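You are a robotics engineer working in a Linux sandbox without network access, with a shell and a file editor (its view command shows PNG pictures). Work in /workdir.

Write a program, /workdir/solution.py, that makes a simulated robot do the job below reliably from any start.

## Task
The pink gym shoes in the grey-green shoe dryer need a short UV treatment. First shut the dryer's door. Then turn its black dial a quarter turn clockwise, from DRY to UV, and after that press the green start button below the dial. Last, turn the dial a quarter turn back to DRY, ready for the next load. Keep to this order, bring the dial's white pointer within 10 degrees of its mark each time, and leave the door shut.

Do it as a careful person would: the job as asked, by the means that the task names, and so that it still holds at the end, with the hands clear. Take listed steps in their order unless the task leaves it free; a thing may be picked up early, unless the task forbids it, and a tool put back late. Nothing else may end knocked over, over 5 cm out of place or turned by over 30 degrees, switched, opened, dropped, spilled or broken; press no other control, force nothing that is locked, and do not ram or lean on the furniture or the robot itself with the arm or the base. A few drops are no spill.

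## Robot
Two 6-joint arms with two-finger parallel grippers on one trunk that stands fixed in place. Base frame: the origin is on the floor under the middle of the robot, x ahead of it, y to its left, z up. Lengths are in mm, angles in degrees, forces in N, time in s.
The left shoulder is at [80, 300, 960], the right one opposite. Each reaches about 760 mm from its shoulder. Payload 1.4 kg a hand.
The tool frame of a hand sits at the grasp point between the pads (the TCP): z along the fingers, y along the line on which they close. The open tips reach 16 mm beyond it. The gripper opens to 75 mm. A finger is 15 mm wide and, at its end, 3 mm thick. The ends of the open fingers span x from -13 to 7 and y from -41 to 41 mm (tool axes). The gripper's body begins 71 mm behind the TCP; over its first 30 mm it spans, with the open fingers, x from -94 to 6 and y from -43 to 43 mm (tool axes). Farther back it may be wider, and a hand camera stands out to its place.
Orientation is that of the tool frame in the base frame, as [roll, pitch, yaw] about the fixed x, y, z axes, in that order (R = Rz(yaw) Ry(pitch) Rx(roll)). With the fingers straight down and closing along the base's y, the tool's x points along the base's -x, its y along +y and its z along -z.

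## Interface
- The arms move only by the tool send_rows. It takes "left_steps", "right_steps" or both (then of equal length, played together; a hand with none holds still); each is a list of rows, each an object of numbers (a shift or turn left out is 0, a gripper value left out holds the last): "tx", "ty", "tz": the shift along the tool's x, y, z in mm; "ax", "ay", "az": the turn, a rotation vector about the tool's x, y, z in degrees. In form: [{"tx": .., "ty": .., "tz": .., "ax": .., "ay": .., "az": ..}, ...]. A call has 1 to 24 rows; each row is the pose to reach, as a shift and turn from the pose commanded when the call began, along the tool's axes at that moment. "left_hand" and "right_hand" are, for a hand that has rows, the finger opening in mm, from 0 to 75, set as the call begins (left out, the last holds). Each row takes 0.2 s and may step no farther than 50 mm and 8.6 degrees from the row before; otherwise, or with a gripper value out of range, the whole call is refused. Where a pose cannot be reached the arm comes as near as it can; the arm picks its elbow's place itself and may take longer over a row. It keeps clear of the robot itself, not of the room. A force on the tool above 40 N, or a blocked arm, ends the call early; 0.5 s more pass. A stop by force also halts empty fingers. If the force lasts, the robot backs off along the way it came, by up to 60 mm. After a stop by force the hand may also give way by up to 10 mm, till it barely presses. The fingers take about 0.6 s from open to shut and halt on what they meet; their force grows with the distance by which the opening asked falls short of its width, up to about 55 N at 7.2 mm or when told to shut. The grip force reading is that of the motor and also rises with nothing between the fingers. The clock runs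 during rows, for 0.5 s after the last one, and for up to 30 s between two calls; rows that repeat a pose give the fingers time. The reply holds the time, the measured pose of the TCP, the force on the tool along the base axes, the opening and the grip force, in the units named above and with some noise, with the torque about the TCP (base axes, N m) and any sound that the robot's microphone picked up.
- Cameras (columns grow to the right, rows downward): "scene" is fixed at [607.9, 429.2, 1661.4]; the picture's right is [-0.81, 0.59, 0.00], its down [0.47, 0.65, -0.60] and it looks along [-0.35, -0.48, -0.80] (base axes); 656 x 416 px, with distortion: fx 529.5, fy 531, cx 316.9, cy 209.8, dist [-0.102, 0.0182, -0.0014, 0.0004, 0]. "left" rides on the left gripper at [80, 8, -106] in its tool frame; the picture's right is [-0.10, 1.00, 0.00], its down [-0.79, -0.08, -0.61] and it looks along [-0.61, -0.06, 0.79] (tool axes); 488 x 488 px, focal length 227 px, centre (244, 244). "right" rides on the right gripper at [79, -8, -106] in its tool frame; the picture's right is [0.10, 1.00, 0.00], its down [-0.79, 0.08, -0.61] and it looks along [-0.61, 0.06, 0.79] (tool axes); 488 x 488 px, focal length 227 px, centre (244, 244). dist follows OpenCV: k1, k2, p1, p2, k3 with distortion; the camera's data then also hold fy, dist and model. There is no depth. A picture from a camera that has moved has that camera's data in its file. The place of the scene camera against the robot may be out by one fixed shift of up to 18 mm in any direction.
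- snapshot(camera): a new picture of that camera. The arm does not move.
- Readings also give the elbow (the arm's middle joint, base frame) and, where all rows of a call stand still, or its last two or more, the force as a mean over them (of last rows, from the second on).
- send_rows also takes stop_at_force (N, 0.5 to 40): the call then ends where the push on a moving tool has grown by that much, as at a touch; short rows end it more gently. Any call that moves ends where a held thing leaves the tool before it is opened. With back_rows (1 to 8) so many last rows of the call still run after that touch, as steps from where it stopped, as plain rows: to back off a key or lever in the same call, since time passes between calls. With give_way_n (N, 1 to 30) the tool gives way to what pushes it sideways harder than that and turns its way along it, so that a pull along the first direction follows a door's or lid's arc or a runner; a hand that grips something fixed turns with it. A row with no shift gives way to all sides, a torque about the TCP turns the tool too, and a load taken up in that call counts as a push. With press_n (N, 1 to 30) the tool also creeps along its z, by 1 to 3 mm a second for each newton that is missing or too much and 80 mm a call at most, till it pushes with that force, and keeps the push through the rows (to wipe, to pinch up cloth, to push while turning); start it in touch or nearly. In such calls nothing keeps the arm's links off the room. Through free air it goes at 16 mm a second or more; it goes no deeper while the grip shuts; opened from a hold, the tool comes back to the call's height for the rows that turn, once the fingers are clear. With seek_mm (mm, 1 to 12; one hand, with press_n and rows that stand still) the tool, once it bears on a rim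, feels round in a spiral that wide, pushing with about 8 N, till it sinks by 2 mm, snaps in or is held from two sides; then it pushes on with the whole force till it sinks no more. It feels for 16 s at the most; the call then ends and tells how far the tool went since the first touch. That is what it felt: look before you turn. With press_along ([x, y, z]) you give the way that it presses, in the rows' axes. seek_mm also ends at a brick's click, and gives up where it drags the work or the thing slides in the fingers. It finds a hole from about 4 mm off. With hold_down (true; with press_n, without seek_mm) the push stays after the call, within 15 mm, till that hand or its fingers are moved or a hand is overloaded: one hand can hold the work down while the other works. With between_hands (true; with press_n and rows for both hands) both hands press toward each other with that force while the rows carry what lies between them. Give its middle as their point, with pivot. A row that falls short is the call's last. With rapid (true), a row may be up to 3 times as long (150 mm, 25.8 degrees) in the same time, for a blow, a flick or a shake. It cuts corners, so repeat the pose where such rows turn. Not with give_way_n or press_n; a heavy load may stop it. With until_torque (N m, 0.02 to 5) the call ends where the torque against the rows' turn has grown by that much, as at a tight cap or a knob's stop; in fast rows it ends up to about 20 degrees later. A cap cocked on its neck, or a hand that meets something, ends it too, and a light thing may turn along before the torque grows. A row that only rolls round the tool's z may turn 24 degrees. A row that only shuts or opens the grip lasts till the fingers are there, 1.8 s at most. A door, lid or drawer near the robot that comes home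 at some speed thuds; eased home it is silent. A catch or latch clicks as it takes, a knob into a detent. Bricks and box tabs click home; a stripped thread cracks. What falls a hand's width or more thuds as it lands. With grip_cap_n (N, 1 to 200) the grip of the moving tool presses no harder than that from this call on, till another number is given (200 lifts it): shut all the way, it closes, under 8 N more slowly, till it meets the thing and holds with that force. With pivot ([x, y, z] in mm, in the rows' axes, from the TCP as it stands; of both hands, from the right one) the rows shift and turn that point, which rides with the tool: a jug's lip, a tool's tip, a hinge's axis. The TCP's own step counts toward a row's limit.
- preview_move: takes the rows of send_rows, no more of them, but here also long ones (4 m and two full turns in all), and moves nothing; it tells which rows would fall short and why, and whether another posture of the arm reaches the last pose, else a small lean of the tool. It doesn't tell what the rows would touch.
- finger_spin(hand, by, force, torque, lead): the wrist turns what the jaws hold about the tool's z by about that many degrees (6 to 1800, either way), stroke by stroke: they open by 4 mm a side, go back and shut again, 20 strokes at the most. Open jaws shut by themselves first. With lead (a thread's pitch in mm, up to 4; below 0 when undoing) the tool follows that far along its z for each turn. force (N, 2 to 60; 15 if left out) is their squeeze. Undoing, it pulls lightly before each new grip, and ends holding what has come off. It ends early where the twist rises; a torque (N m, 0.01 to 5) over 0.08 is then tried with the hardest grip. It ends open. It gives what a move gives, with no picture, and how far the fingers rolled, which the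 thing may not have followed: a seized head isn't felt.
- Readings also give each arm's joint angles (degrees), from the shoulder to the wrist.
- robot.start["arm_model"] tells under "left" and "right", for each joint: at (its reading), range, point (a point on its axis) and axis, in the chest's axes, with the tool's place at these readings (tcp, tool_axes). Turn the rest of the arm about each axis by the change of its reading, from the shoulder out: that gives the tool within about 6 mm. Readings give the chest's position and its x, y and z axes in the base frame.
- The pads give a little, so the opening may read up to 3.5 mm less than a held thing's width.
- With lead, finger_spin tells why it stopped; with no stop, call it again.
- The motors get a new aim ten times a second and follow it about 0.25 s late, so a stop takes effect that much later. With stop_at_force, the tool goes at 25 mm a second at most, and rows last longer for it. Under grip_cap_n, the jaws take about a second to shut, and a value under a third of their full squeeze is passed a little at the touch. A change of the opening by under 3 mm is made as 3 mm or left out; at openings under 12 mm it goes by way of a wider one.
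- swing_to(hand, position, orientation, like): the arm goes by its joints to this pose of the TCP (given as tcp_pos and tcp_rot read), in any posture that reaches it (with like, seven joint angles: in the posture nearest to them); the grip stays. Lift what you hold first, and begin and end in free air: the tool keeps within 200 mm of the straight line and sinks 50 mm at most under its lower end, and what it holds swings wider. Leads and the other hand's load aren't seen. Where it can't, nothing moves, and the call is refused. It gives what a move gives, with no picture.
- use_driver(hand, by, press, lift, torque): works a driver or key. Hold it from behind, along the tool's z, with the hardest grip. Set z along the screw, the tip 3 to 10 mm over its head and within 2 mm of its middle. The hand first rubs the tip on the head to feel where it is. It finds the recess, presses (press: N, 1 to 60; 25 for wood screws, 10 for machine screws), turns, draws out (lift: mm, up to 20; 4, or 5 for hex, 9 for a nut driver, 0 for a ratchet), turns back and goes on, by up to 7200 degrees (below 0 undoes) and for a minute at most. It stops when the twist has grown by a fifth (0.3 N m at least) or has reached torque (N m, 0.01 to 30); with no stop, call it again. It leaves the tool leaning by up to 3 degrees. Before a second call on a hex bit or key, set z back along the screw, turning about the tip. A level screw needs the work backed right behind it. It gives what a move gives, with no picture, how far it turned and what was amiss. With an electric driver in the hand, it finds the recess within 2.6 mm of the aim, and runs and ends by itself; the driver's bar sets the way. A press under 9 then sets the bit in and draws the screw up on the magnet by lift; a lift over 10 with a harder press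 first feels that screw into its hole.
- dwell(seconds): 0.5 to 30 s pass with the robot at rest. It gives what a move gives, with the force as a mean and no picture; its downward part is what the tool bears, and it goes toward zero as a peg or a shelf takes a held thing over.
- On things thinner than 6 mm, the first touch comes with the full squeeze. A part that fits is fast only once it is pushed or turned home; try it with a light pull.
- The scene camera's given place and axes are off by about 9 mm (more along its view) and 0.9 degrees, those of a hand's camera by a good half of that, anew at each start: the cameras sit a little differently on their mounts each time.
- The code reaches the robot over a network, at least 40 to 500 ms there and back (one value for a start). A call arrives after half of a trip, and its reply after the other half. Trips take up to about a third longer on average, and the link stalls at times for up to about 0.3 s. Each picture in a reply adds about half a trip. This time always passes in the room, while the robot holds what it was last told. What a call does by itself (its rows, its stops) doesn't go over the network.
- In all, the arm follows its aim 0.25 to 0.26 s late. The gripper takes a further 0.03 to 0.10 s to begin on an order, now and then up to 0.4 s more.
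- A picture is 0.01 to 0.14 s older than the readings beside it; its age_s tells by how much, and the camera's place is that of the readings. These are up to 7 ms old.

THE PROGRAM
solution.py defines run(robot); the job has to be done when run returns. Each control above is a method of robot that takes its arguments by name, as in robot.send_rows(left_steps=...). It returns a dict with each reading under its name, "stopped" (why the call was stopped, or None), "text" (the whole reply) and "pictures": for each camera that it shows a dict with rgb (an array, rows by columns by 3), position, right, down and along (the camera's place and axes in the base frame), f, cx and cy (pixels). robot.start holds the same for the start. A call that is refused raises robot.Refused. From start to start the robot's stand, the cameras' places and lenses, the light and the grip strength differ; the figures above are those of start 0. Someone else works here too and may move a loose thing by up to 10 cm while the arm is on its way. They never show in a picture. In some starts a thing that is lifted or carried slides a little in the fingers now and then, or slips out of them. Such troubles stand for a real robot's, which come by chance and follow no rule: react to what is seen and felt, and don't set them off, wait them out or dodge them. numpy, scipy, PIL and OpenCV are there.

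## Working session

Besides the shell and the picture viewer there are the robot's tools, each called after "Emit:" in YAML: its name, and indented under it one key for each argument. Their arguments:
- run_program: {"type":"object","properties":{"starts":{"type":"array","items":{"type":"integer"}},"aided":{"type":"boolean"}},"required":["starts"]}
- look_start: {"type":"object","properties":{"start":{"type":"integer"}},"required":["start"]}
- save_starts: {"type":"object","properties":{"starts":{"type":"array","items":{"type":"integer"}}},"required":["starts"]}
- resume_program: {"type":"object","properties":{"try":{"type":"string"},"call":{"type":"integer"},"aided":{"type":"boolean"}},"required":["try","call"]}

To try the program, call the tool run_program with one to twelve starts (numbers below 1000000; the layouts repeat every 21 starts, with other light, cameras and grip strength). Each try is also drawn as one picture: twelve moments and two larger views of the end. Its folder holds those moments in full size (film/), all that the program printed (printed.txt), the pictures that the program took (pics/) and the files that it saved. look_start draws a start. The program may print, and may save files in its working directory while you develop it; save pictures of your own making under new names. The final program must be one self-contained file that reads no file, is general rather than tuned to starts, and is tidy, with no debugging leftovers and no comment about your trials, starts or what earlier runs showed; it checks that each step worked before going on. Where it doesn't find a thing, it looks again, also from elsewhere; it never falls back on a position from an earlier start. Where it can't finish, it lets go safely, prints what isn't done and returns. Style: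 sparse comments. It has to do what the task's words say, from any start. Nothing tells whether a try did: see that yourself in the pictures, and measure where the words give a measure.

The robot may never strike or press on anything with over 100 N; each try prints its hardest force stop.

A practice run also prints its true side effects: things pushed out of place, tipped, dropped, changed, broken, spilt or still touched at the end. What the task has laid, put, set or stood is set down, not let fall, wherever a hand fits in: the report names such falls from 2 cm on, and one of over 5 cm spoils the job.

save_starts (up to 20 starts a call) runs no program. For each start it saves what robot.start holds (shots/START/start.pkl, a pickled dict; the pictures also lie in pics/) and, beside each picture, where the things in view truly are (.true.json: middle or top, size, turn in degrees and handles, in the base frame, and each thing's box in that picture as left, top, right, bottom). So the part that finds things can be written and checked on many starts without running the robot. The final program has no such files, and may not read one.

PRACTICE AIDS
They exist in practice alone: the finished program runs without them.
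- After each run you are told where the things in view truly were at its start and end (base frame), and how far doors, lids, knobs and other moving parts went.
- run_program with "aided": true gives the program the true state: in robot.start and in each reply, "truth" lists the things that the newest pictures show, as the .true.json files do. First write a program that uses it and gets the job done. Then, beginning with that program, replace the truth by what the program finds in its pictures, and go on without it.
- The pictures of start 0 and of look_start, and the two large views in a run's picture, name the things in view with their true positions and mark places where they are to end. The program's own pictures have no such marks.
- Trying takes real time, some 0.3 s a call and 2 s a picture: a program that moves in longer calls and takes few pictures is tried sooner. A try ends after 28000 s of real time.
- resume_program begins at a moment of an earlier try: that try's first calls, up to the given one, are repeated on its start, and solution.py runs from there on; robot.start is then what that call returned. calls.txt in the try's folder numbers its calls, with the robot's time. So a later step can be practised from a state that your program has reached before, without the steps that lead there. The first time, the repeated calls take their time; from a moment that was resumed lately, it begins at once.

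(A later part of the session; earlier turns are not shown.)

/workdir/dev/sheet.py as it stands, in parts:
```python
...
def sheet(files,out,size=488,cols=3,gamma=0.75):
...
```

Emit:
run_program:
  starts: [4212,4213,4214,4215,4216,4217,4218,4219,4220,4221,4222,4223]

```text
start 4212: the program ran to its end; ended at 139 s after 92 calls; force stops 0; side effects: none; picture: runs/011_start4212/film.png
truly, at the start (base frame, mm): shoe dryer door middle [577.0, 233.0, 896.0], turned to 60.0 degrees (shut 0.0, open 115.0); shoe dryer programme dial middle [743.0, -125.0, 924.0], turned to 0.0 degrees (shut 0.0, open 90.0); shoe dryer start button middle [752.0, -98.0, 860.0], slid to -0.0 (shut 0.0, open 4.0)
truly, at the end (base frame, mm): shoe dryer door middle [767.0, 134.0, 896.0], turned to -0.0 degrees (shut 0.0, open 115.0); shoe dryer programme dial middle [743.0, -125.0, 924.0], turned to -0.0 degrees (shut 0.0, open 90.0); shoe dryer start button middle [752.0, -98.0, 860.0], slid to -0.0 (shut 0.0, open 4.0)
truly, parts that move: shoe dryer door turns from 0 (shut) to 115 (open) degrees: 60 at the start, -0 to 60 on the way, -0 at the end; shoe dryer programme dial turns from 0 (shut) to 90 (open) degrees: 0 at the start, 0 to 90 on the way, -0 at the end; shoe dryer start button slides from 0 (shut) to 4 (open) mm: -0 at the start, -0 to 3.7 on the way, -0 at the end; shoe dryer stop button slides from 0 (shut) to 4 (open) mm: -0 at the start, -0 to -0 on the way, -0 at the end
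Done: door shut, UV treatment run, dial back on DRY.

start 4213: the program ran to its end; ended at 142 s after 89 calls; force stops 0; side effects: none; picture: runs/011_start4213/film.png
truly, at the start (base frame, mm): shoe dryer door middle [577.0, 233.0, 896.0], turned to 60.0 degrees (shut 0.0, open 115.0); shoe dryer programme dial middle [743.0, -125.0, 924.0], turned to 0.0 degrees (shut 0.0, open 90.0); shoe dryer start button middle [752.0, -98.0, 860.0], slid to -0.0 (shut 0.0, open 4.0)
truly, at the end (base frame, mm): shoe dryer door middle [767.0, 134.0, 896.0], turned to -0.0 degrees (shut 0.0, open 115.0); shoe dryer programme dial middle [743.0, -125.0, 924.0], turned to 0.0 degrees (shut 0.0, open 90.0); shoe dryer start button middle [752.0, -98.0, 860.0], slid to -0.0 (shut 0.0, open 4.0)
truly, parts that move: shoe dryer door turns from 0 (shut) to 115 (open) degrees: 60 at the start, -0 to 60 on the way, -0 at the end; shoe dryer programme dial turns from 0 (shut) to 90 (open) degrees: 0 at the start, 0 to 90 on the way, 0 at the end; shoe dryer start button slides from 0 (shut) to 4 (open) mm: -0 at the start, -0 to 4 on the way, -0 at the end; shoe dryer stop button slides from 0 (shut) to 4 (open) mm: -0 at the start, -0 to -0 on the way, -0 at the end
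Done: door shut, UV treatment run, dial back on DRY.

start 4214: the program ran to its end; ended at 141 s after 88 calls; force stops 0; side effects: none; picture: runs/011_start4214/film.png
truly, at the start (base frame, mm): shoe dryer door middle [577.0, 233.0, 896.0], turned to 60.0 degrees (shut 0.0, open 115.0); shoe dryer programme dial middle [743.0, -125.0, 924.0], turned to 0.0 degrees (shut 0.0, open 90.0); shoe dryer start button middle [752.0, -98.0, 860.0], slid to -0.0 (shut 0.0, open 4.0); shoe dryer stop button middle [752.0, -152.0, 860.0], slid to -0.0 (shut 0.0, open 4.0)
truly, at the end (base frame, mm): shoe dryer door middle [767.0, 134.0, 896.0], turned to -0.0 degrees (shut 0.0, open 115.0); shoe dryer programme dial middle [743.0, -125.0, 924.0], turned to -0.0 degrees (shut 0.0, open 90.0); shoe dryer start button middle [752.0, -98.0, 860.0], slid to -0.0 (shut 0.0, open 4.0)
truly, parts that move: shoe dryer door turns from 0 (shut) to 115 (open) degrees: 60 at the start, -0 to 60 on the way, -0 at the end; shoe dryer programme dial turns from 0 (shut) to 90 (open) degrees: 0 at the start, 0 to 90 on the way, -0 at the end; shoe dryer start button slides from 0 (shut) to 4 (open) mm: -0 at the start, -0 to 4 on the way, -0 at the end; shoe dryer stop button slides from 0 (shut) to 4 (open) mm: -0 at the start, -0 to -0 on the way, -0 at the end
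Done: door shut, UV treatment run, dial back on DRY.

start 4215: the program ran to its end; ended at 160 s after 89 calls; force stops 0; side effects: none; picture: runs/011_start4215/film.png
truly, at the start (base frame, mm): shoe dryer door middle [577.0, 233.0, 896.0], turned to 60.0 degrees (shut 0.0, open 115.0); shoe dryer programme dial middle [743.0, -125.0, 924.0], turned to 0.0 degrees (shut 0.0, open 90.0); shoe dryer start button middle [752.0, -98.0, 860.0], slid to -0.0 (shut 0.0, open 4.0); shoe dryer stop button middle [752.0, -152.0, 860.0], slid to -0.0 (shut 0.0, open 4.0)
truly, at the end (base frame, mm): shoe dryer door middle [767.0, 134.0, 896.0], turned to -0.0 degrees (shut 0.0, open 115.0); shoe dryer programme dial middle [743.0, -125.0, 924.0], turned to -0.0 degrees (shut 0.0, open 90.0); shoe dryer start button middle [752.0, -98.0, 860.0], slid to -0.0 (shut 0.0, open 4.0)
truly, parts that move: shoe dryer door turns from 0 (shut) to 115 (open) degrees: 60 at the start, -0 to 60 on the way, -0 at the end; shoe dryer programme dial turns from 0 (shut) to 90 (open) degrees: 0 at the start, 0 to 90 on the way, -0 at the end; shoe dryer start button slides from 0 (shut) to 4 (open) mm: -0 at the start, -0 to 4 on the way, -0 at the end; shoe dryer stop button slides from 0 (shut) to 4 (open) mm: -0 at the start, -0 to -0 on the way, -0 at the end
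Done: door shut, UV treatment run, dial back on DRY.

start 4216: the program ran to its end; ended at 144 s after 90 calls; force stops 0; side effects: none; picture: runs/011_start4216/film.png
truly, at the start (base frame, mm): shoe dryer door middle [577.0, 233.0, 896.0], turned to 60.0 degrees (shut 0.0, open 115.0); shoe dryer programme dial middle [743.0, -125.0, 924.0], turned to 0.0 degrees (shut 0.0, open 90.0); shoe dryer start button middle [752.0, -98.0, 860.0], slid to -0.0 (shut 0.0, open 4.0)
truly, at the end (base frame, mm): shoe dryer door middle [767.0, 134.0, 896.0], turned to -0.0 degrees (shut 0.0, open 115.0); shoe dryer programme dial middle [743.0, -125.0, 924.0], turned to -0.0 degrees (shut 0.0, open 90.0); shoe dryer start button middle [752.0, -98.0, 860.0], slid to -0.0 (shut 0.0, open 4.0)
truly, parts that move: shoe dryer door turns from 0 (shut) to 115 (open) degrees: 60 at the start, -0 to 60 on the way, -0 at the end; shoe dryer programme dial turns from 0 (shut) to 90 (open) degrees: 0 at the start, 0 to 90 on the way, -0 at the end; shoe dryer start button slides from 0 (shut) to 4 (open) mm: -0 at the start, -0 to 3.8 on the way, -0 at the end; shoe dryer stop button slides from 0 (shut) to 4 (open) mm: -0 at the start, -0 to -0 on the way, -0 at the end
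Done: door shut, UV treatment run, dial back on DRY.

start 4217: the program ran to its end; ended at 126 s after 90 calls; force stops 0; side effects: none; picture: runs/011_start4217/film.png
truly, at the start (base frame, mm): shoe dryer door middle [577.0, 233.0, 896.0], turned to 60.0 degrees (shut 0.0, open 115.0); shoe dryer programme dial middle [743.0, -125.0, 924.0], turned to 0.0 degrees (shut 0.0, open 90.0); shoe dryer start button middle [752.0, -98.0, 860.0], slid to -0.0 (shut 0.0, open 4.0)
truly, at the end (base frame, mm): shoe dryer door middle [767.0, 134.0, 896.0], turned to -0.0 degrees (shut 0.0, open 115.0); shoe dryer programme dial middle [743.0, -125.0, 924.0], turned to 0.2 degrees (shut 0.0, open 90.0); shoe dryer start button middle [752.0, -98.0, 860.0], slid to -0.0 (shut 0.0, open 4.0)
truly, parts that move: shoe dryer door turns from 0 (shut) to 115 (open) degrees: 60 at the start, -0 to 60 on the way, -0 at the end; shoe dryer programme dial turns from 0 (shut) to 90 (open) degrees: 0 at the start, 0 to 90 on the way, 0.2 at the end; shoe dryer start button slides from 0 (shut) to 4 (open) mm: -0 at the start, -0 to 4 on the way, -0 at the end; shoe dryer stop button slides from 0 (shut) to 4 (open) mm: -0 at the start, -0 to -0 on the way, -0 at the end
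Done: door shut, UV treatment run, dial back on DRY.

start 4218: the program ran to its end; ended at 131 s after 89 calls; force stops 0; side effects: none; picture: runs/011_start4218/film.png
truly, at the start (base frame, mm): shoe dryer door middle [577.0, 233.0, 896.0], turned to 60.0 degrees (shut 0.0, open 115.0); shoe dryer programme dial middle [743.0, -125.0, 924.0], turned to 0.0 degrees (shut 0.0, open 90.0); shoe dryer start button middle [752.0, -98.0, 860.0], slid to -0.0 (shut 0.0, open 4.0)
truly, at the end (base frame, mm): shoe dryer door middle [767.0, 134.0, 896.0], turned to -0.0 degrees (shut 0.0, open 115.0); shoe dryer programme dial middle [743.0, -125.0, 924.0], turned to 0.0 degrees (shut 0.0, open 90.0); shoe dryer start button middle [752.0, -98.0, 860.0], slid to -0.0 (shut 0.0, open 4.0)
truly, parts that move: shoe dryer door turns from 0 (shut) to 115 (open) degrees: 60 at the start, -0 to 60 on the way, -0 at the end; shoe dryer programme dial turns from 0 (shut) to 90 (open) degrees: 0 at the start, 0 to 90 on the way, 0 at the end; shoe dryer start button slides from 0 (shut) to 4 (open) mm: -0 at the start, -0 to 4 on the way, -0 at the end; shoe dryer stop button slides from 0 (shut) to 4 (open) mm: -0 at the start, -0 to -0 on the way, -0 at the end
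Done: door shut, UV treatment run, dial back on DRY.

start 4219: the program ran to its end; ended at 136 s after 89 calls; force stops 0; side effects: none; picture: runs/011_start4219/film.png
truly, at the start (base frame, mm): shoe dryer door middle [577.0, 233.0, 896.0], turned to 60.0 degrees (shut 0.0, open 115.0); shoe dryer programme dial middle [743.0, -125.0, 924.0], turned to 0.0 degrees (shut 0.0, open 90.0); shoe dryer start button middle [752.0, -98.0, 860.0], slid to -0.0 (shut 0.0, open 4.0)
truly, at the end (base frame, mm): shoe dryer door middle [767.0, 134.0, 896.0], turned to -0.0 degrees (shut 0.0, open 115.0); shoe dryer programme dial middle [743.0, -125.0, 924.0], turned to -0.0 degrees (shut 0.0, open 90.0); shoe dryer start button middle [752.0, -98.0, 860.0], slid to -0.0 (shut 0.0, open 4.0)
truly, parts that move: shoe dryer door turns from 0 (shut) to 115 (open) degrees: 60 at the start, -0 to 60 on the way, -0 at the end; shoe dryer programme dial turns from 0 (shut) to 90 (open) degrees: 0 at the start, 0 to 90 on the way, -0 at the end; shoe dryer start button slides from 0 (shut) to 4 (open) mm: -0 at the start, -0 to 4 on the way, -0 at the end; shoe dryer stop button slides from 0 (shut) to 4 (open) mm: -0 at the start, -0 to -0 on the way, -0 at the end
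Done: door shut, UV treatment run, dial back on DRY.

start 4220: the program ran to its end; ended at 148 s after 89 calls; force stops 0; side effects: none; picture: runs/011_start4220/film.png
truly, at the start (base frame, mm): shoe dryer door middle [577.0, 233.0, 896.0], turned to 60.0 degrees (shut 0.0, open 115.0); shoe dryer programme dial middle [743.0, -125.0, 924.0], turned to 0.0 degrees (shut 0.0, open 90.0); shoe dryer start button middle [752.0, -98.0, 860.0], slid to -0.0 (shut 0.0, open 4.0)
truly, at the end (base frame, mm): shoe dryer door middle [767.0, 134.0, 896.0], turned to -0.0 degrees (shut 0.0, open 115.0); shoe dryer programme dial middle [743.0, -125.0, 924.0], turned to 0.2 degrees (shut 0.0, open 90.0); shoe dryer start button middle [752.0, -98.0, 860.0], slid to -0.0 (shut 0.0, open 4.0)
truly, parts that move: shoe dryer door turns from 0 (shut) to 115 (open) degrees: 60 at the start, -0 to 60 on the way, -0 at the end; shoe dryer programme dial turns from 0 (shut) to 90 (open) degrees: 0 at the start, 0 to 90 on the way, 0.2 at the end; shoe dryer start button slides from 0 (shut) to 4 (open) mm: -0 at the start, -0 to 4 on the way, -0 at the end; shoe dryer stop button slides from 0 (shut) to 4 (open) mm: -0 at the start, -0 to -0 on the way, -0 at the end
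Done: door shut, UV treatment run, dial back on DRY.

start 4221: the program ran to its end; ended at 146 s after 88 calls; force stops 0; side effects: none; picture: runs/011_start4221/film.png
truly, at the start (base frame, mm): shoe dryer door middle [427.0, 183.0, 896.0], turned to 60.0 degrees (shut 0.0, open 115.0); shoe dryer programme dial middle [593.0, -175.0, 924.0], turned to 0.0 degrees (shut 0.0, open 90.0); shoe dryer start button middle [602.0, -148.0, 860.0], slid to -0.0 (shut 0.0, open 4.0); shoe dryer stop button middle [602.0, -202.0, 860.0], slid to -0.0 (shut 0.0, open 4.0); wax tin lid middle [595.0, 410.0, 744.0], turned -90.0 degrees; sponge middle [410.0, 630.0, 756.0]
truly, at the end (base frame, mm): shoe dryer door middle [617.0, 84.0, 896.0], turned to -0.0 degrees (shut 0.0, open 115.0); shoe dryer programme dial middle [593.0, -175.0, 924.0], turned to -0.0 degrees (shut 0.0, open 90.0); shoe dryer start button middle [602.0, -148.0, 860.0], slid to -0.0 (shut 0.0, open 4.0); shoe dryer stop button middle [602.0, -202.0, 860.0], slid to -0.0 (shut 0.0, open 4.0)
truly, parts that move: shoe dryer door turns from 0 (shut) to 115 (open) degrees: 60 at the start, -0 to 60 on the way, -0 at the end; shoe dryer programme dial turns from 0 (shut) to 90 (open) degrees: 0 at the start, 0 to 90 on the way, -0 at the end; shoe dryer start button slides from 0 (shut) to 4 (open) mm: -0 at the start, -0 to 3.8 on the way, -0 at the end; shoe dryer stop button slides from 0 (shut) to 4 (open) mm: -0 at the start, -0 to -0 on the way, -0 at the end
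Done: door shut, UV treatment run, dial back on DRY.

start 4222: the program ran to its end; ended at 146 s after 89 calls; force stops 0; side effects: none; picture: runs/011_start4222/film.png
truly, at the start (base frame, mm): shoe dryer door middle [577.0, 183.0, 896.0], turned to 60.0 degrees (shut 0.0, open 115.0); shoe dryer programme dial middle [743.0, -175.0, 924.0], turned to 0.0 degrees (shut 0.0, open 90.0); shoe dryer start button middle [752.0, -148.0, 860.0], slid to -0.0 (shut 0.0, open 4.0)
truly, at the end (base frame, mm): shoe dryer door middle [767.0, 84.0, 896.0], turned to -0.0 degrees (shut 0.0, open 115.0); shoe dryer programme dial middle [743.0, -175.0, 924.0], turned to -0.0 degrees (shut 0.0, open 90.0); shoe dryer start button middle [752.0, -148.0, 860.0], slid to -0.0 (shut 0.0, open 4.0)
truly, parts that move: shoe dryer door turns from 0 (shut) to 115 (open) degrees: 60 at the start, -0 to 60 on the way, -0 at the end; shoe dryer programme dial turns from 0 (shut) to 90 (open) degrees: 0 at the start, 0 to 90 on the way, -0 at the end; shoe dryer start button slides from 0 (shut) to 4 (open) mm: -0 at the start, -0 to 4 on the way, -0 at the end; shoe dryer stop button slides from 0 (shut) to 4 (open) mm: -0 at the start, -0 to -0 on the way, -0 at the end
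Done: door shut, UV treatment run, dial back on DRY.

start 4223: the program ran to its end; ended at 123 s after 91 calls; force stops 0; side effects: none; picture: runs/011_start4223/film.png
truly, at the start (base frame, mm): shoe dryer door middle [577.0, 233.0, 896.0], turned to 60.0 degrees (shut 0.0, open 115.0); shoe dryer programme dial middle [743.0, -125.0, 924.0], turned to 0.0 degrees (shut 0.0, open 90.0); shoe dryer start button middle [752.0, -98.0, 860.0], slid to -0.0 (shut 0.0, open 4.0)
truly, at the end (base frame, mm): shoe dryer door middle [767.0, 134.0, 896.0], turned to -0.0 degrees (shut 0.0, open 115.0); shoe dryer programme dial middle [743.0, -125.0, 924.0], turned to -0.0 degrees (shut 0.0, open 90.0); shoe dryer start button middle [752.0, -98.0, 860.0], slid to -0.0 (shut 0.0, open 4.0)
truly, parts that move: shoe dryer door turns from 0 (shut) to 115 (open) degrees: 60 at the start, -0 to 60 on the way, -0 at the end; shoe dryer programme dial turns from 0 (shut) to 90 (open) degrees: 0 at the start, 0 to 90 on the way, -0 at the end; shoe dryer start button slides from 0 (shut) to 4 (open) mm: -0 at the start, -0 to 4 on the way, -0 at the end; shoe dryer stop button slides from 0 (shut) to 4 (open) mm: -0 at the start, -0 to -0 on the way, -0 at the end
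Done: door shut, UV treatment run, dial back on DRY.
```

```bash
cd /workdir && ls runs/011_start4212/pics | head -4; python - <<'E'
import glob,cv2,numpy as np
cols=[]
for d in sorted(glob.glob('/workdir/runs/011_*')):
    P=sorted(p for p in glob.glob(d+'/pics/*right.*') if not p.endswith('json') and '/000_' not in p)
    calls=[l for l in open(d+'/calls.txt')]
    first_dwell=next(i for i,l in enumerate(calls) if 'dwell' in l)
    k=sum('snapshot' in l for l in calls[:first_dwell])-1
    ims=[cv2.imread(p)[::-1,::-1][230:488,150:350] for p in (P[k],P[-2])]
    im=(255*(np.vstack(ims)/255.)**.75).astype(np.uint8); cv2.putText(im,d[-4:],(3,15),0,.5,(0,255,255)); cols.append(im)
cv2.imwrite('/workdir/dev/sheet.png',np.vstack([np.hstack(cols[:6]),np.hstack(cols[6:])]))
E
cmp solution.py runs/011_start4223/solution.py && echo same
```

```text
000_left.json
000_left.png
000_right.json
000_right.png
sameTraceback (most recent call last):
  File "<stdin>", line 6, in <module>
StopIteration
```

View /workdir/dev/sheet.png

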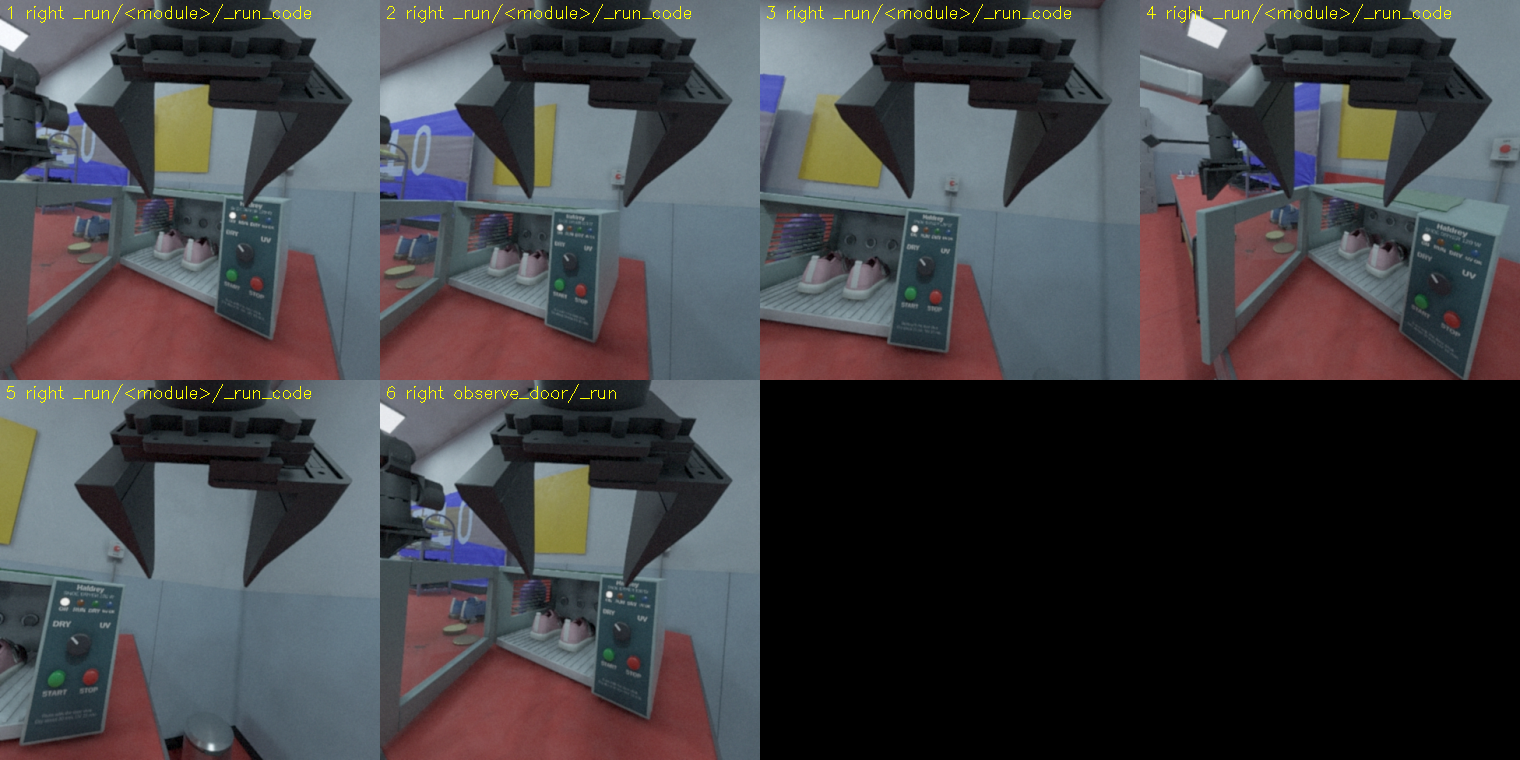

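```bash
cd /workdir && cmp solution.py dev/final.py && echo same_as_final; for d in runs/011_*; do cmp -s solution.py $d/solution.py && s=same || s=DIFF; echo "$d $s | $(tail -n 1 $d/printed.txt)"; done; ls runs/011_start4223; ls runs/011_start4223/pics | head -60; cat runs/011_start4223/printed.txt; echo; cat runs/011_start4223/calls.txt | cut -c1-150 | tail -n 70
```

```text
same_as_final
runs/011_start4212 same | Done: door shut, UV treatment run, dial back on DRY.
runs/011_start4213 same | Done: door shut, UV treatment run, dial back on DRY.
runs/011_start4214 same | Done: door shut, UV treatment run, dial back on DRY.
runs/011_start4215 same | Done: door shut, UV treatment run, dial back on DRY.
runs/011_start4216 same | Done: door shut, UV treatment run, dial back on DRY.
runs/011_start4217 same | Done: door shut, UV treatment run, dial back on DRY.
runs/011_start4218 same | Done: door shut, UV treatment run, dial back on DRY.
runs/011_start4219 same | Done: door shut, UV treatment run, dial back on DRY.
runs/011_start4220 same | Done: door shut, UV treatment run, dial back on DRY.
runs/011_start4221 same | Done: door shut, UV treatment run, dial back on DRY.
runs/011_start4222 same | Done: door shut, UV treatment run, dial back on DRY.
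runs/011_start4223 same | Done: door shut, UV treatment run, dial back on DRY.
calls.txt
film
film.png
pics
printed.txt
solution.py
000_left.json
000_left.png
000_right.json
000_right.png
000_scene.json
000_scene.png
002_right.json
002_right.png
003_right.json
003_right.png
012_right.json
012_right.png
014_right.json
014_right.png
023_right.json
023_right.png
026_right.json
026_right.png
028_right.json
028_right.png
030_right.json
030_right.png
033_right.json
033_right.png
035_right.json
035_right.png
037_right.json
037_right.png
039_right.json
039_right.png
052_right.json
052_right.png
055_right.json
055_right.png
057_right.json
057_right.png
059_right.json
059_right.png
062_right.json
062_right.png
077_right.json
077_right.png
078_right.json
078_right.png
081_right.json
081_right.png
082_right.json
082_right.png
084_right.json
084_right.png
086_right.json
086_right.png
089_right.json
089_right.png
091_right.json
091_right.png
093_right.json
093_right.png
095_right.json
095_right.png
Done: door shut, UV treatment run, dial back on DRY.

22 40.3 s snapshot
23 41.8 s send_rows
24 41.9 s snapshot
25 43.3 s send_rows
26 43.4 s snapshot
27 44.8 s send_rows
28 44.9 s snapshot
29 46.4 s send_rows
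30 46.5 s snapshot
31 47.8 s send_rows
32 47.9 s snapshot
33 49.4 s send_rows
34 52.4 s send_rows
35 56.9 s send_rows
36 58.5 s send_rows
37 59.5 s send_rows
38 60.5 s send_rows
39 61.7 s send_rows
40 63.1 s send_rows
41 65.7 s send_rows
42 65.7 s snapshot
43 68.2 s send_rows
44 68.2 s snapshot
45 70.2 s send_rows
46 70.3 s snapshot
47 71.8 s send_rows
48 71.8 s snapshot
49 73.4 s send_rows
50 73.5 s snapshot
51 74.8 s send_rows
52 76.2 s send_rows
53 77.5 s send_rows
54 78.5 s send_rows
55 79.5 s send_rows
56 80.5 s send_rows
57 81.5 s send_rows
58 82.5 s send_rows
59 83.4 s send_rows
60 84.4 s send_rows
61 86.0 s send_rows
62 88.0 s send_rows
63 88.1 s snapshot
64 88.3 s snapshot
65 92.1 s dwell
66 92.2 s snapshot
67 92.4 s snapshot
68 95.2 s send_rows
69 95.2 s snapshot
70 96.8 s send_rows
71 96.8 s snapshot
72 98.2 s send_rows
73 98.2 s snapshot
74 99.6 s send_rows
75 99.7 s snapshot
76 101.0 s send_rows
77 101.1 s snapshot
78 102.4 s send_rows
79 102.5 s snapshot
80 103.8 s send_rows
81 106.6 s send_rows
82 111.1 s send_rows
83 112.7 s send_rows
84 113.7 s send_rows
85 114.7 s send_rows
86 115.7 s send_rows
87 117.1 s send_rows
88 119.6 s send_rows
89 119.7 s snapshot
90 123.0 s send_rows
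91 123.1 s snapshot
```

```bash
cd /workdir && cat solution.py
```

```text
"""Shuts the shoe dryer, turns its dial to UV, presses START and turns the dial back to DRY.

The joint readings are off by millimetres and degrees, so every move near the dryer is
aimed by the right hand's camera, which sees the control panel and its own fingers.
"""
import cv2
import numpy as np
from numpy.linalg import inv, norm
from scipy.optimize import least_squares
from scipy.spatial.transform import Rotation

# The dryer's shape in its own frame (mm): origin where the dial's axis meets the panel,
# x into the panel, y to the left, z up.
PLATE = np.array([[0, 58.2, 108.8], [0, -58.2, 108.8], [0, -58.2, -164.6], [0, 58.2, -164.6]])
GREEN = np.array([-6.0, 27.0, -64.0])
RED = np.array([-6.0, -27.0, -64.0])
BUTTON_RADIUS, BUTTON_HEIGHT = 12.5, 13.0
ON_LAMP = np.array([-1.0, 38.4, 70.3])
RUN_LAMP = np.array([-1.0, 12.8, 70.3])
UV_OK_LAMP = np.array([-1.0, -38.4, 70.3])
DIAL_WIDTH, DIAL_HEIGHT = 40.0, 23.0
DRY, UV = -45.0, 45.0  # degrees clockwise from straight up
HINGE = (1.0, 473.0, 0.0)
DOOR_THICKNESS = 22.0
DOOR_OUTLINES = ((408, 116, -172), (343, 74, -130))  # frame and window: far side from the hinge, top, bottom
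DOOR_STILE = np.array([[0, -395.0, 95], [0, -395, -151]])  # the middle line of the frame's free side
SHUT = 2.5  # degrees; the catch takes the door from farther out
PUSH_RADIUS, PUSH_HEIGHT = 210.0, 90.0  # on the door's top rail
TREATMENT_SECONDS = 600  # as printed on the panel

# A finger's outline as its camera sees it, in tool axes; y counts from the pad.
FINGER = np.array([[-40, 0, -30], [-5.5, 0, 16.3], [5, 0, 16], [5, 1.7, 15.8], [5, 6.8, -10.4], [5, 16, -32]])
FINGER_ROOT = np.array([[5, 32, -62], [-75, 0, -75]])
TIP = 16.0
OPEN, ROUND_DIAL = 75.0, 68.0  # finger openings; the second keeps clear of the buttons
LEFT_ARM_FOOT = np.array([60.0, 300.0])

# Places to look from, as position, yaw and dip: first close to the robot, then in the dryer's frame.
LOOKOUTS = (
    ((320, -200, 1060), 30, 36),
    ((320, -150, 1120), 45, 45),
    ((320, -280, 1080), 32, 34),
    ((330, -220, 1060), 10, 28),
    ((330, -280, 1060), -15, 30),
)
PANEL_LOOKOUTS = (
    ((-155, -12, 70), 0, 22),
    ((-170, -20, 15), 0, 8),
    ((-210, -20, 70), 0, 15),
    ((-125, 0, 0), 0, 12),
    ((-150, 25, 100), -8, 30),
)
LEFT_REST = ((320, 310, 1130), 0, 35)


class Unfinished(Exception):
    pass


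def pose(rotation=np.eye(3), position=(0, 0, 0)):
    out = np.eye(4)
    out[:3, :3], out[:3, 3] = rotation, position
    return out


def shift(*offset):
    return pose(position=offset)


def turn(axes, degrees):
    return pose(Rotation.from_euler(axes, degrees, degrees=True).as_matrix())


def hand_pose(position, yaw=0.0, dip=0.0, roll=0.0):
    """Fingers along +x with the camera below them, then rolled, dipped and yawed."""
    return shift(*position) @ turn("ZYZ", [yaw, 90 + dip, roll])


def tip_pose(position, yaw=0.0, dip=0.0):
    return hand_pose(position, yaw, dip) @ shift(0, 0, -TIP)


def door_pose(angle):
    return shift(*HINGE) @ turn("z", -angle)


def carry(frame, points):
    return np.asarray(points) @ frame[:3, :3].T + frame[:3, 3]


def heading(vector):
    return np.degrees(np.arctan2(vector[1], vector[0]))


def difference(start, end):
    """Shift (mm) and rotation vector (degrees) from start to end, in the axes of start."""
    step = inv(start) @ end
    return np.r_[step[:3, 3], Rotation.from_matrix(step[:3, :3]).as_rotvec(degrees=True)]


def stepped(start, step):
    return start @ pose(Rotation.from_rotvec(step[3:], degrees=True).as_matrix(), step[:3])


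def spaced(start, end, step):
    """Even steps from start (left out) to end."""
    return np.linspace(start, end, int(abs(end - start) / step) + 2)[1:]


def unit(vectors):
    return vectors / (norm(vectors, axis=-1, keepdims=True) + 1e-9)


def along_lines(lines, spacing):
    """Points spread over the lines, each with its line's direction."""
    points, directions = [], []
    for a, b in lines:
        count = max(1, round(norm(b - a) / spacing))
        points.append(a + (np.arange(count)[:, None] + 0.5) / count * (b - a))
        directions.append(np.tile(unit(b - a), (count, 1)))
    return np.vstack(points), np.vstack(directions)


def sample(image, pixels):
    flat = np.clip(pixels, -1e4, 1e4).reshape(-1, pixels.shape[-2], 2).astype(np.float32)
    values = cv2.remap(image, flat[..., 0], flat[..., 1], cv2.INTER_LINEAR, borderMode=cv2.BORDER_REPLICATE)
    return values.reshape(pixels.shape[:-1] + image.shape[2:])


class View:
    """A hand camera's picture. camera is its pose as read, in_dryer its pose as seen on the panel."""

    def __init__(self, picture, tool, gap, mount_error):
        rgb = np.ascontiguousarray(picture["rgb"], np.uint8)
        self.focal = np.array([picture["f"], picture.get("fy", picture["f"])])
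        self.centre = np.array([picture["cx"], picture["cy"]]) - 0.5
        if picture.get("dist") is not None:
            matrix = np.vstack([np.c_[np.diag(self.focal), self.centre], [0, 0, 1]])
            rgb = cv2.undistort(rgb, matrix, np.array(picture["dist"], float))
        self.rgb = cv2.GaussianBlur(rgb.astype(np.float32), (0, 0), 0.9)
        log = np.log(self.rgb + 15)
        self.slopes = cv2.Sobel(log, -1, 1, 0) / 8, cv2.Sobel(log, -1, 0, 1) / 8
        axes = Rotation.from_matrix(np.c_[picture["right"], picture["down"], picture["along"]])
        self.gap = gap
        self.mount = shift(*mount_error) @ inv(tool) @ pose(axes.as_matrix(), picture["position"])
        self.camera = tool @ self.mount
        self.free = self.free_of_gripper()
        self.in_dryer = None

    def free_of_gripper(self):
        free = np.zeros(self.rgb.shape[:2], np.float32)
        free[1:-1, 1:-1] = 1
        body = np.array([[x, y, z] for x, z in ((6, -64), (6, -115), (-90, -64)) for y in (-45.0, 45.0)])
        for part in [body] + self.fingers(np.vstack([FINGER, FINGER_ROOT])):
            cv2.fillConvexPoly(free, cv2.convexHull(self.project(self.mount, part).astype(np.int32)), 0)
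        return cv2.erode(free, np.ones((9, 9), np.uint8))

    def fingers(self, outline):
        return [(outline + [0, self.gap / 2, 0]) * [1, side, 1] for side in (1, -1)]

    def project(self, camera, points):
        local = (points - camera[:3, 3]) @ camera[:3, :3]
        return local[..., :2] / np.maximum(local[..., 2:], 1.0) * self.focal + self.centre

    def normals(self, camera, points, directions):
        along = unit(self.project(camera, points + directions) - self.project(camera, points))
        return np.stack([along[..., 1], -along[..., 0]], -1)

    def sees(self, pixels):
        return sample(self.free, pixels) > 0.5

    def slope(self, pixels, normals):
        """The relative change of each colour along the normals."""
        return sample(self.slopes[0], pixels) * normals[..., :1] + sample(self.slopes[1], pixels) * normals[..., 1:]

    def edges(self, pixels, normals, reach, rising=False):
        """The strongest edge within reach along each normal, or else the first dark-to-light one."""
        lines = pixels[:, None] + np.arange(-reach, reach + 0.1, 0.25)[:, None] * normals[:, None]
        slope = self.slope(lines, normals[:, None])
        strength = slope.mean(-1) if rising else norm(slope, axis=-1)
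        least = np.maximum(0.03, strength.max(1, keepdims=True) * (0.4 if rising else 1.0))
        inner = strength[:, 1:-1]
        peaks = (inner >= strength[:, :-2]) & (inner >= strength[:, 2:]) & (inner >= least)
        return lines[np.arange(len(lines)), peaks.argmax(1) + 1], peaks.any(1)

    def disc(self, centre, radius):
        """Points (right, up) on a disc parallel to the panel, with their grey levels; None if hidden."""
        grid = np.mgrid[-radius:radius + 0.1:0.25, -radius:radius + 0.1:0.25].reshape(2, -1).T
        grid = grid[norm(grid, axis=1) < radius]
        pixels = self.project(self.in_dryer, centre + np.c_[np.zeros(len(grid)), -grid[:, 0], grid[:, 1]])
        return (grid, sample(self.rgb, pixels).mean(-1)) if self.sees(pixels).mean() > 0.9 else None


def fit_mount(view):
    """How far the camera sits from its given place on the hand, from the outline of the fingers."""
    points, directions = along_lines([line for f in view.fingers(FINGER) for line in zip(f, f[1:])], 3.0)
    normals = view.normals(view.mount, points, directions)
    grid = np.mgrid[-21:22:1.5, -21:22:1.5, -21:22:1.5].reshape(3, -1).T
    strength = norm(view.slope(view.project(view.mount, points - grid[:, None]), normals), axis=-1)
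    error = grid[np.tanh(strength / 0.1).mean(1).argmax()]

    def miss(error):
        return ((view.project(view.mount, points - error) - edge) * normals).sum(1)[found]

    for reach in (3.0, 2.0):
        edge, found = view.edges(view.project(view.mount, points - error), normals, reach)
        if found.mean() < 0.8:
            return None
        error = least_squares(miss, error, loss="soft_l1", f_scale=0.4).x
    return error if np.median(np.abs(miss(error))) < 0.7 else None


def round_spots(score, levels):
    """Centres and radii of the round patches that stand out in score."""
    spots = []
    for level in levels:
        _, _, stats, centres = cv2.connectedComponentsWithStats((score > level).astype(np.uint8))
        width, height, area = stats[:, 2:].T
        is_round = (area > 0.6 * width * height) & (np.minimum(width, height) > 0.45 * np.maximum(width, height))
        for i in np.flatnonzero(is_round & (area > 8) & (area < 6000)):
            radius = np.sqrt(area[i] / np.pi)
            if all(norm(centres[i] - c) > r or radius > 1.5 * r for c, r in spots):
                spots.append((centres[i], radius))
    return spots


def fit_panel(view, guess, marks, seen):
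    """The camera's pose in the dryer's frame, and the share of the plate's rim that bears it out."""
    rim, directions = along_lines(zip(PLATE, np.roll(PLATE, -1, 0)), 8.0)
    edge = normals = np.zeros((len(rim), 2))
    found = np.zeros(len(rim), bool)
    pixels_per_mm = norm(seen[0] - seen[1]) / norm(GREEN - RED)

    def miss(step):
        camera = stepped(guess, step)
        spots = (view.project(camera, marks) - seen) / (0.3 + 0.4 * pixels_per_mm)
        sides = ((view.project(camera, rim) - edge) * normals).sum(1)[found]
        return np.r_[spots.ravel(), sides, 0.1 * step[3:]]

    step = least_squares(miss, np.zeros(6)).x
    for reach in (3 + 6 * pixels_per_mm, 2 + 3 * pixels_per_mm, 2.5, 2.0):
        camera = stepped(guess, step)
        pixels, normals = view.project(camera, rim), view.normals(camera, rim, directions)
        edge, found = view.edges(pixels, normals, reach, rising=True)
        visible = view.sees(pixels)
        found &= visible
        step = least_squares(miss, step, loss="cauchy", f_scale=0.3 * reach).x
    spots, sides = np.split(np.abs(miss(step)[:-3]), [seen.size])
    plausible = visible.sum() >= 20 and spots.max() < 4 and norm(step[3:]) < 35
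    return stepped(guess, step), (sides < 0.8).sum() / visible.sum() if plausible else 0.0


def find_panel(view, dryer):
    """Sets view.in_dryer from the two buttons, the ON lamp and the rim. Only the axes of dryer are used, as a guess."""
    r, g, b = np.moveaxis(view.rgb, -1, 0)
    total = r + g + b + 30
    greens = round_spots((g - np.maximum(0.7 * r, b)) / total, (0.07, 0.1, 0.045, 0.13))
    reds = round_spots((r - np.maximum(g, b)) / total, (0.1, 0.15, 0.06, 0.2))
    lamps = [centre for centre, _ in round_spots(view.rgb.min(-1), (170, 140, 200))]
    axes = dryer[:3, :3].T @ view.camera[:3, :3]
    apart = norm(GREEN - RED)
    best = 0.7
    for green, green_radius in greens:
        for red, red_radius in reds:
            rays = np.c_[(np.array([green, red]) - view.centre) / view.focal, [1, 1]] @ axes.T
            if rays[:, 0].min() < 0.2:
                continue
            rays /= rays[:, :1]
            _, left, up = rays[0] - rays[1]
            scale = norm(green - red) / apart
            sized = all(0.6 < radius / (BUTTON_RADIUS * scale) < 1.7 for radius in (green_radius, red_radius))
            if abs(up) >= 0.4 * left or not sized:
                continue
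            guess = pose(axes, GREEN - rays[0] * apart / left)
            expected = view.project(guess, ON_LAMP)
            near = [lamp for lamp in lamps if norm(lamp - expected) < 40 * scale]
            for seen in [[green, red, lamp] for lamp in near] + [[green, red]]:
                camera, share = fit_panel(view, guess, np.array([GREEN, RED, ON_LAMP])[:len(seen)], np.array(seen))
                if share > best:
                    view.in_dryer, best = camera, share + 0.03
    return view.in_dryer is not None


def door_score(view, angle):
    """How well the door's outlines, swung to this angle, lie on edges of the picture."""
    lines = []
    for far, top, bottom in DOOR_OUTLINES:
        corners = np.array([[0, -120.0, top], [0, -far, top], [0, -far, bottom], [0, -120, bottom]])
        lines += zip(corners, corners[1:])
    points, directions = along_lines(lines, 12.0)
    score = 0.0
    for slack in (-1.0, 1.0, 0.0):
        camera = inv(turn("z", slack) @ door_pose(angle)) @ view.in_dryer
        if camera[0, 3] > DOOR_THICKNESS / 2:
            camera = shift(-DOOR_THICKNESS, 0, 0) @ camera
        pixels, normals = view.project(camera, points), view.normals(camera, points, directions)
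        across = pixels + np.array([-1.5, 0, 1.5])[:, None, None] * normals
        slope = norm(view.slope(across, normals), axis=-1)
        along = norm(view.slope(across, normals[:, ::-1] * [1, -1]), axis=-1)
        strength = np.tanh(np.maximum(slope - along, 0) / 0.04).mean(0)
        visible = view.sees(pixels)
        score = max(score, strength[visible].sum() / max(visible.sum(), 0.8 * len(points)))
    # The open cabinet has much the same outlines as the shut door, but no plain stile.
    stile = view.project(camera, np.linspace(*DOOR_STILE, 40))
    colours = np.log(sample(view.rgb, stile)[view.sees(stile)] + 15)
    patchy = len(colours) > 10 and np.ptp(np.percentile(colours, [5, 95], axis=0), axis=0).max() > 0.6
    return 0.7 * score if patchy else score


def door_angle(view):
    """How far the door stands open, in degrees; None if the picture doesn't tell."""
    angles = np.arange(-3, 120, 0.5)
    scores = np.array([door_score(view, angle) for angle in angles])
    angle = angles[scores.argmax()]
    clear = scores.max() > max(0.6, 1.15 * scores[np.abs(angles - angle) > 12].max())
    return angle if clear else None


def pointer_angle(view):
    """The direction of the dial's white stripe, clockwise from up; None if it isn't seen."""
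    face = view.disc(np.array([-DIAL_HEIGHT, 0, 0]), DIAL_WIDTH / 2 - 2.5)
    if face is None:
        return None
    points, grey = face
    floor, peak = np.median(grey), grey.max()
    if peak < 1.3 * floor + 5:
        return None
    weights = np.maximum(grey - (floor + peak) / 2, 0)
    middle = np.average(points, 0, weights)
    spread, axes = np.linalg.eigh(np.cov(points.T, aweights=weights))
    axis = axes[:, 1] * np.sign(axes[:, 1] @ middle)
    is_stripe = spread[1] > 3 * spread[0] and 7 < norm(middle) < 15 and axis @ unit(middle) > 0.95
    return heading(axis[::-1]) if is_stripe else None


def lamps_lit(view):
    """Whether RUN and UV OK shine, judged against the ON lamp; None if one is hidden."""
    discs = [view.disc(lamp, 4.0) for lamp in (ON_LAMP, RUN_LAMP, UV_OK_LAMP)]
    if any(disc is None for disc in discs):
        return None
    on, running, finished = (np.median(grey) for _, grey in discs)
    return running > 0.55 * on, finished > 0.55 * on


class Arm:
    def __init__(self, robot, side):
        self.robot, self.side, self.reply = robot, side, robot.start
        self.mount_error = np.zeros(3)

    @property
    def tool(self):
        rotation = Rotation.from_euler("xyz", self.reply[self.side + "_tcp_rot"], degrees=True)
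        return pose(rotation.as_matrix(), self.reply[self.side + "_tcp_pos"])

    @property
    def gap(self):
        return self.reply[self.side + "_finger_gap"]

    def follow(self, path, gap=None, **options):
        """Runs through the poses; False if a stop ended that early."""
        if gap is not None:
            options[self.side + "_hand"] = gap
        start = self.tool
        for i in range(0, len(path), 24):
            steps = [difference(start, goal).tolist() for goal in path[i:i + 24]]
            options[self.side + "_steps"] = [dict(zip(("tx", "ty", "tz", "ax", "ay", "az"), s)) for s in steps]
            self.reply = self.robot.send_rows(**options)
            if self.reply["stopped"]:
                return False
            start = path[i:i + 24][-1]
        return True

    def move(self, goal, pace=25.0, **options):
        start = self.tool
        step = difference(start, goal)
        count = int(max(norm(step[:3]) / pace, norm(step[3:]) / 6)) + 1
        return self.follow([stepped(start, step * (i + 1) / count) for i in range(count)] + [goal], **options)

    def travel(self, goal, **options):
        """A move through free air, where any stop means that something is in the way."""
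        if not self.move(goal, **options):
            raise Unfinished(f"the {self.side} arm was stopped on its way: {self.reply['stopped']}")

    def is_at(self, goal, tolerance):
        miss = difference(self.tool, goal)
        return norm(miss[:3]) < tolerance and norm(miss[3:]) < min(tolerance, 8.0)

    def settle(self, goal, tolerance, **options):
        """Asks again for what the soft joints have left of a move."""
        for _ in range(4):
            if not self.is_at(goal, tolerance):
                self.move(goal, pace=8.0, **options)
        return self.is_at(goal, tolerance)

    def set_gap(self, gap, **options):
        self.follow([self.tool] * 4, gap=gap, **options)

    def back_off(self, distance):
        """Draws back in growing steps and a little upward, as the hand sinks when the arm reverses."""
        start = shift(0, 0, 5) @ self.tool
        for back in (3, 7, 14, distance):
            self.move(start @ shift(0, 0, -back), pace=15.0)

    def look(self):
        picture = self.robot.snapshot(camera=self.side)["pictures"][self.side]
        return View(picture, self.tool, self.gap, self.mount_error)


class Job:
    def __init__(self, robot):
        self.robot = robot
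        self.left, self.right = Arm(robot, "left"), Arm(robot, "right")
        self.dryer = np.eye(4)  # its pose in the right arm's readings, true near the last picture's place
        self.upright_dryer = None  # the same with the tilt of those readings taken out
        self.calibrated = False

    def see_panel(self):
        view = self.right.look()
        if not self.calibrated:
            error = fit_mount(view)
            if error is None:
                return None
            self.right.mount_error, self.calibrated = error, True
            view = self.right.look()
        if not find_panel(view, self.dryer):
            return None
        self.dryer = view.camera @ inv(view.in_dryer)
        facing = turn("z", heading(self.dryer[:3, 0]))
        self.upright_dryer = shift(*view.camera[:3, 3]) @ facing @ shift(*-view.in_dryer[:3, 3])
        return view

    def observe(self, read, places, what):
        """Looks from one place after another until read gets an answer from the picture."""
        for place in places:
            if not self.right.is_at(place, 30.0) or self.right.gap < OPEN - 3:
                self.right.travel(place, gap=OPEN)
                self.right.settle(place, 15.0)
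            view = self.see_panel()
            answer = read(view) if view else None
            if answer is not None:
                return answer
        raise Unfinished(f"{what} could not be seen")

    def observe_door(self):
        return self.observe(door_angle, [hand_pose(*lookout) for lookout in LOOKOUTS], "the dryer with its door")

    def observe_panel(self, read, what):
        return self.observe(read, [self.dryer @ hand_pose(*lookout) for lookout in PANEL_LOOKOUTS], what)

    def approach(self, goal, standoffs, tolerance):
        """Closes in on a pose in the dryer's frame, aiming each step by a new picture.

        The steps only go forward, since friction throws the hand off wherever a joint reverses.
        """
        for standoff in standoffs:
            if not self.see_panel() and not self.see_panel():
                return False
            place = self.dryer @ shift(-standoff, 0, 0) @ goal
            self.right.move(place, pace=8.0, stop_at_force=20)
        return self.right.settle(place, tolerance, stop_at_force=20)

    def shut_door(self):
        angle = self.observe_door()
        for lower in (0, 15, 30):
            if angle > SHUT:
                self.push_door(angle, PUSH_HEIGHT - lower)
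                angle = self.observe_door()
        if angle > SHUT:
            raise Unfinished("the door does not stay shut")

    def push_door(self, angle, height):
        """The left fingertips follow the door's arc on its top rail while the right camera watches."""
        dryer = self.upright_dryer

        def on_rail(angle, clearance=0.0):
            door = dryer @ door_pose(angle)
            tip = carry(door, [-clearance, -PUSH_RADIUS, height])
            reach = tip[:2] - LEFT_ARM_FOOT
            yaw = (heading(door[:3, 0]) + heading(reach)) / 2
            return tip_pose(tip, yaw, np.interp(norm(reach), (350, 700), (25, 3)))

        ready = on_rail(angle, clearance=100.0)
        self.left.travel(hand_pose(*LEFT_REST), gap=0, grip_cap_n=25)
        self.left.travel(shift(0, 0, 110) @ ready)
        self.left.travel(ready, pace=15.0)
        self.left.travel(on_rail(angle, clearance=40.0), pace=15.0)
        lead = min(angle, 18.0)
        path = [on_rail(angle, clearance) for clearance in spaced(40, 0, 8)]
        self.left.follow(path + [on_rail(a) for a in spaced(angle, lead, 2.5)])
        for _ in range(5):
            view = self.see_panel()
            rest = door_angle(view) if view else None
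            if rest is not None and rest <= SHUT:
                break
            along = carry(inv(dryer @ door_pose(0)) @ self.left.tool, [0, 0, TIP])
            lead = np.degrees(np.arctan2(-along[0], -along[1]))
            end = max(lead - (8.0 if rest is None else rest), -15.0)
            if not self.left.follow([on_rail(a) for a in spaced(lead, end, 1.2)], stop_at_force=15) and rest is None:
                break
        self.left.back_off(70)
        self.left.travel(shift(0, 0, 60) @ self.left.tool @ shift(0, 0, -60))
        self.left.travel(hand_pose(*LEFT_REST))

    def set_dial(self, mark):
        for attempt in range(5):
            miss = mark - self.observe_panel(pointer_angle, "the dial's pointer")
            if abs(miss) < (4 if attempt < 3 else 8):
                return
            if attempt < 4:
                self.turn_dial(miss + 2 * np.sign(miss))
        raise Unfinished(f"the pointer stays {abs(miss):.0f} degrees off its mark")

    def turn_dial(self, degrees):
        grasp = hand_pose((-DIAL_HEIGHT - 1, 0, 0), roll=-degrees / 2) @ shift(1.5, 0, 0)
        self.right.travel(self.dryer @ shift(-62, 0, 0) @ grasp, gap=ROUND_DIAL)
        if self.approach(grasp, (48, 36, 25), 6.0) and self.approach(grasp, (16, 8, 0), 3.5):
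            self.right.set_gap(0, grip_cap_n=25)
            if abs(self.right.gap - DIAL_WIDTH) < 5:
                held = inv(self.dryer) @ self.right.tool
                path = [self.dryer @ turn("x", a) @ held for a in spaced(0, degrees, 5)]
                self.right.follow(path + path[-1:])
            self.right.set_gap(ROUND_DIAL)
        self.right.back_off(45)

    def press_start(self):
        touch = tip_pose((-BUTTON_HEIGHT, GREEN[1], GREEN[2]), dip=10)
        for _ in range(3):
            self.right.travel(self.dryer @ shift(-70, 0, 0) @ touch, gap=0)
            if self.approach(touch, (56, 42, 30, 19), 5.0):
                self.push_button(self.dryer @ touch)
            self.right.back_off(60)
            if any(self.observe_panel(lamps_lit, "the lamps")):
                return
        raise Unfinished("the dryer does not start")

    def push_button(self, touch):
        """Goes on in short steps, at most as far as the panel, till the button clicks; then presses it home."""
        for _ in range(9):
            depth = difference(touch, self.right.tool)[2]
            if depth > BUTTON_HEIGHT - 3:
                return
            self.right.move(touch @ shift(0, 0, depth + np.clip(-depth - 2, 3, 8)), pace=4.0, stop_at_force=20)
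            if "click" in self.right.reply["text"]:
                self.right.move(self.right.tool @ shift(0, 0, 2), stop_at_force=20)
                return

    def await_treatment(self):
        deadline = self.right.reply["clock"] + TREATMENT_SECONDS
        pause = 3.0
        while self.right.reply["clock"] < deadline:
            running, finished = self.observe_panel(lamps_lit, "the lamps")
            if finished:
                return
            if not running:
                raise Unfinished("the dryer stopped without showing UV OK")
            self.right.reply = self.robot.dwell(seconds=pause)
            pause = min(1.5 * pause, 30.0)
        raise Unfinished("the UV treatment does not end")

    def let_go(self):
        try:
            if self.right.gap > DIAL_WIDTH / 2:
                self.right.set_gap(ROUND_DIAL)
            for arm in (self.right, self.left):
                if arm.tool[0, 3] > 400:
                    arm.back_off(70)
        except self.robot.Refused as refusal:
            print(f"The hands could not be drawn back: {refusal}")


def run(robot):
    job = Job(robot)
    steps = [
        ("shut the door", job.shut_door),
        ("turn the dial to UV", lambda: job.set_dial(UV)),
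        ("press START", job.press_start),
        ("wait for UV OK", job.await_treatment),
        ("turn the dial back to DRY", lambda: job.set_dial(DRY)),
        ("draw back and see that the door is still shut", job.shut_door),
    ]
    for i, (_, step) in enumerate(steps):
        try:
            step()
        except (Unfinished, robot.Refused) as trouble:
            job.let_go()
            print(f"Stopped because {trouble}. Not done: {'; '.join(name for name, _ in steps[i:])}.")
            return
    print("Done: door shut, UV treatment run, dial back on DRY.")
```

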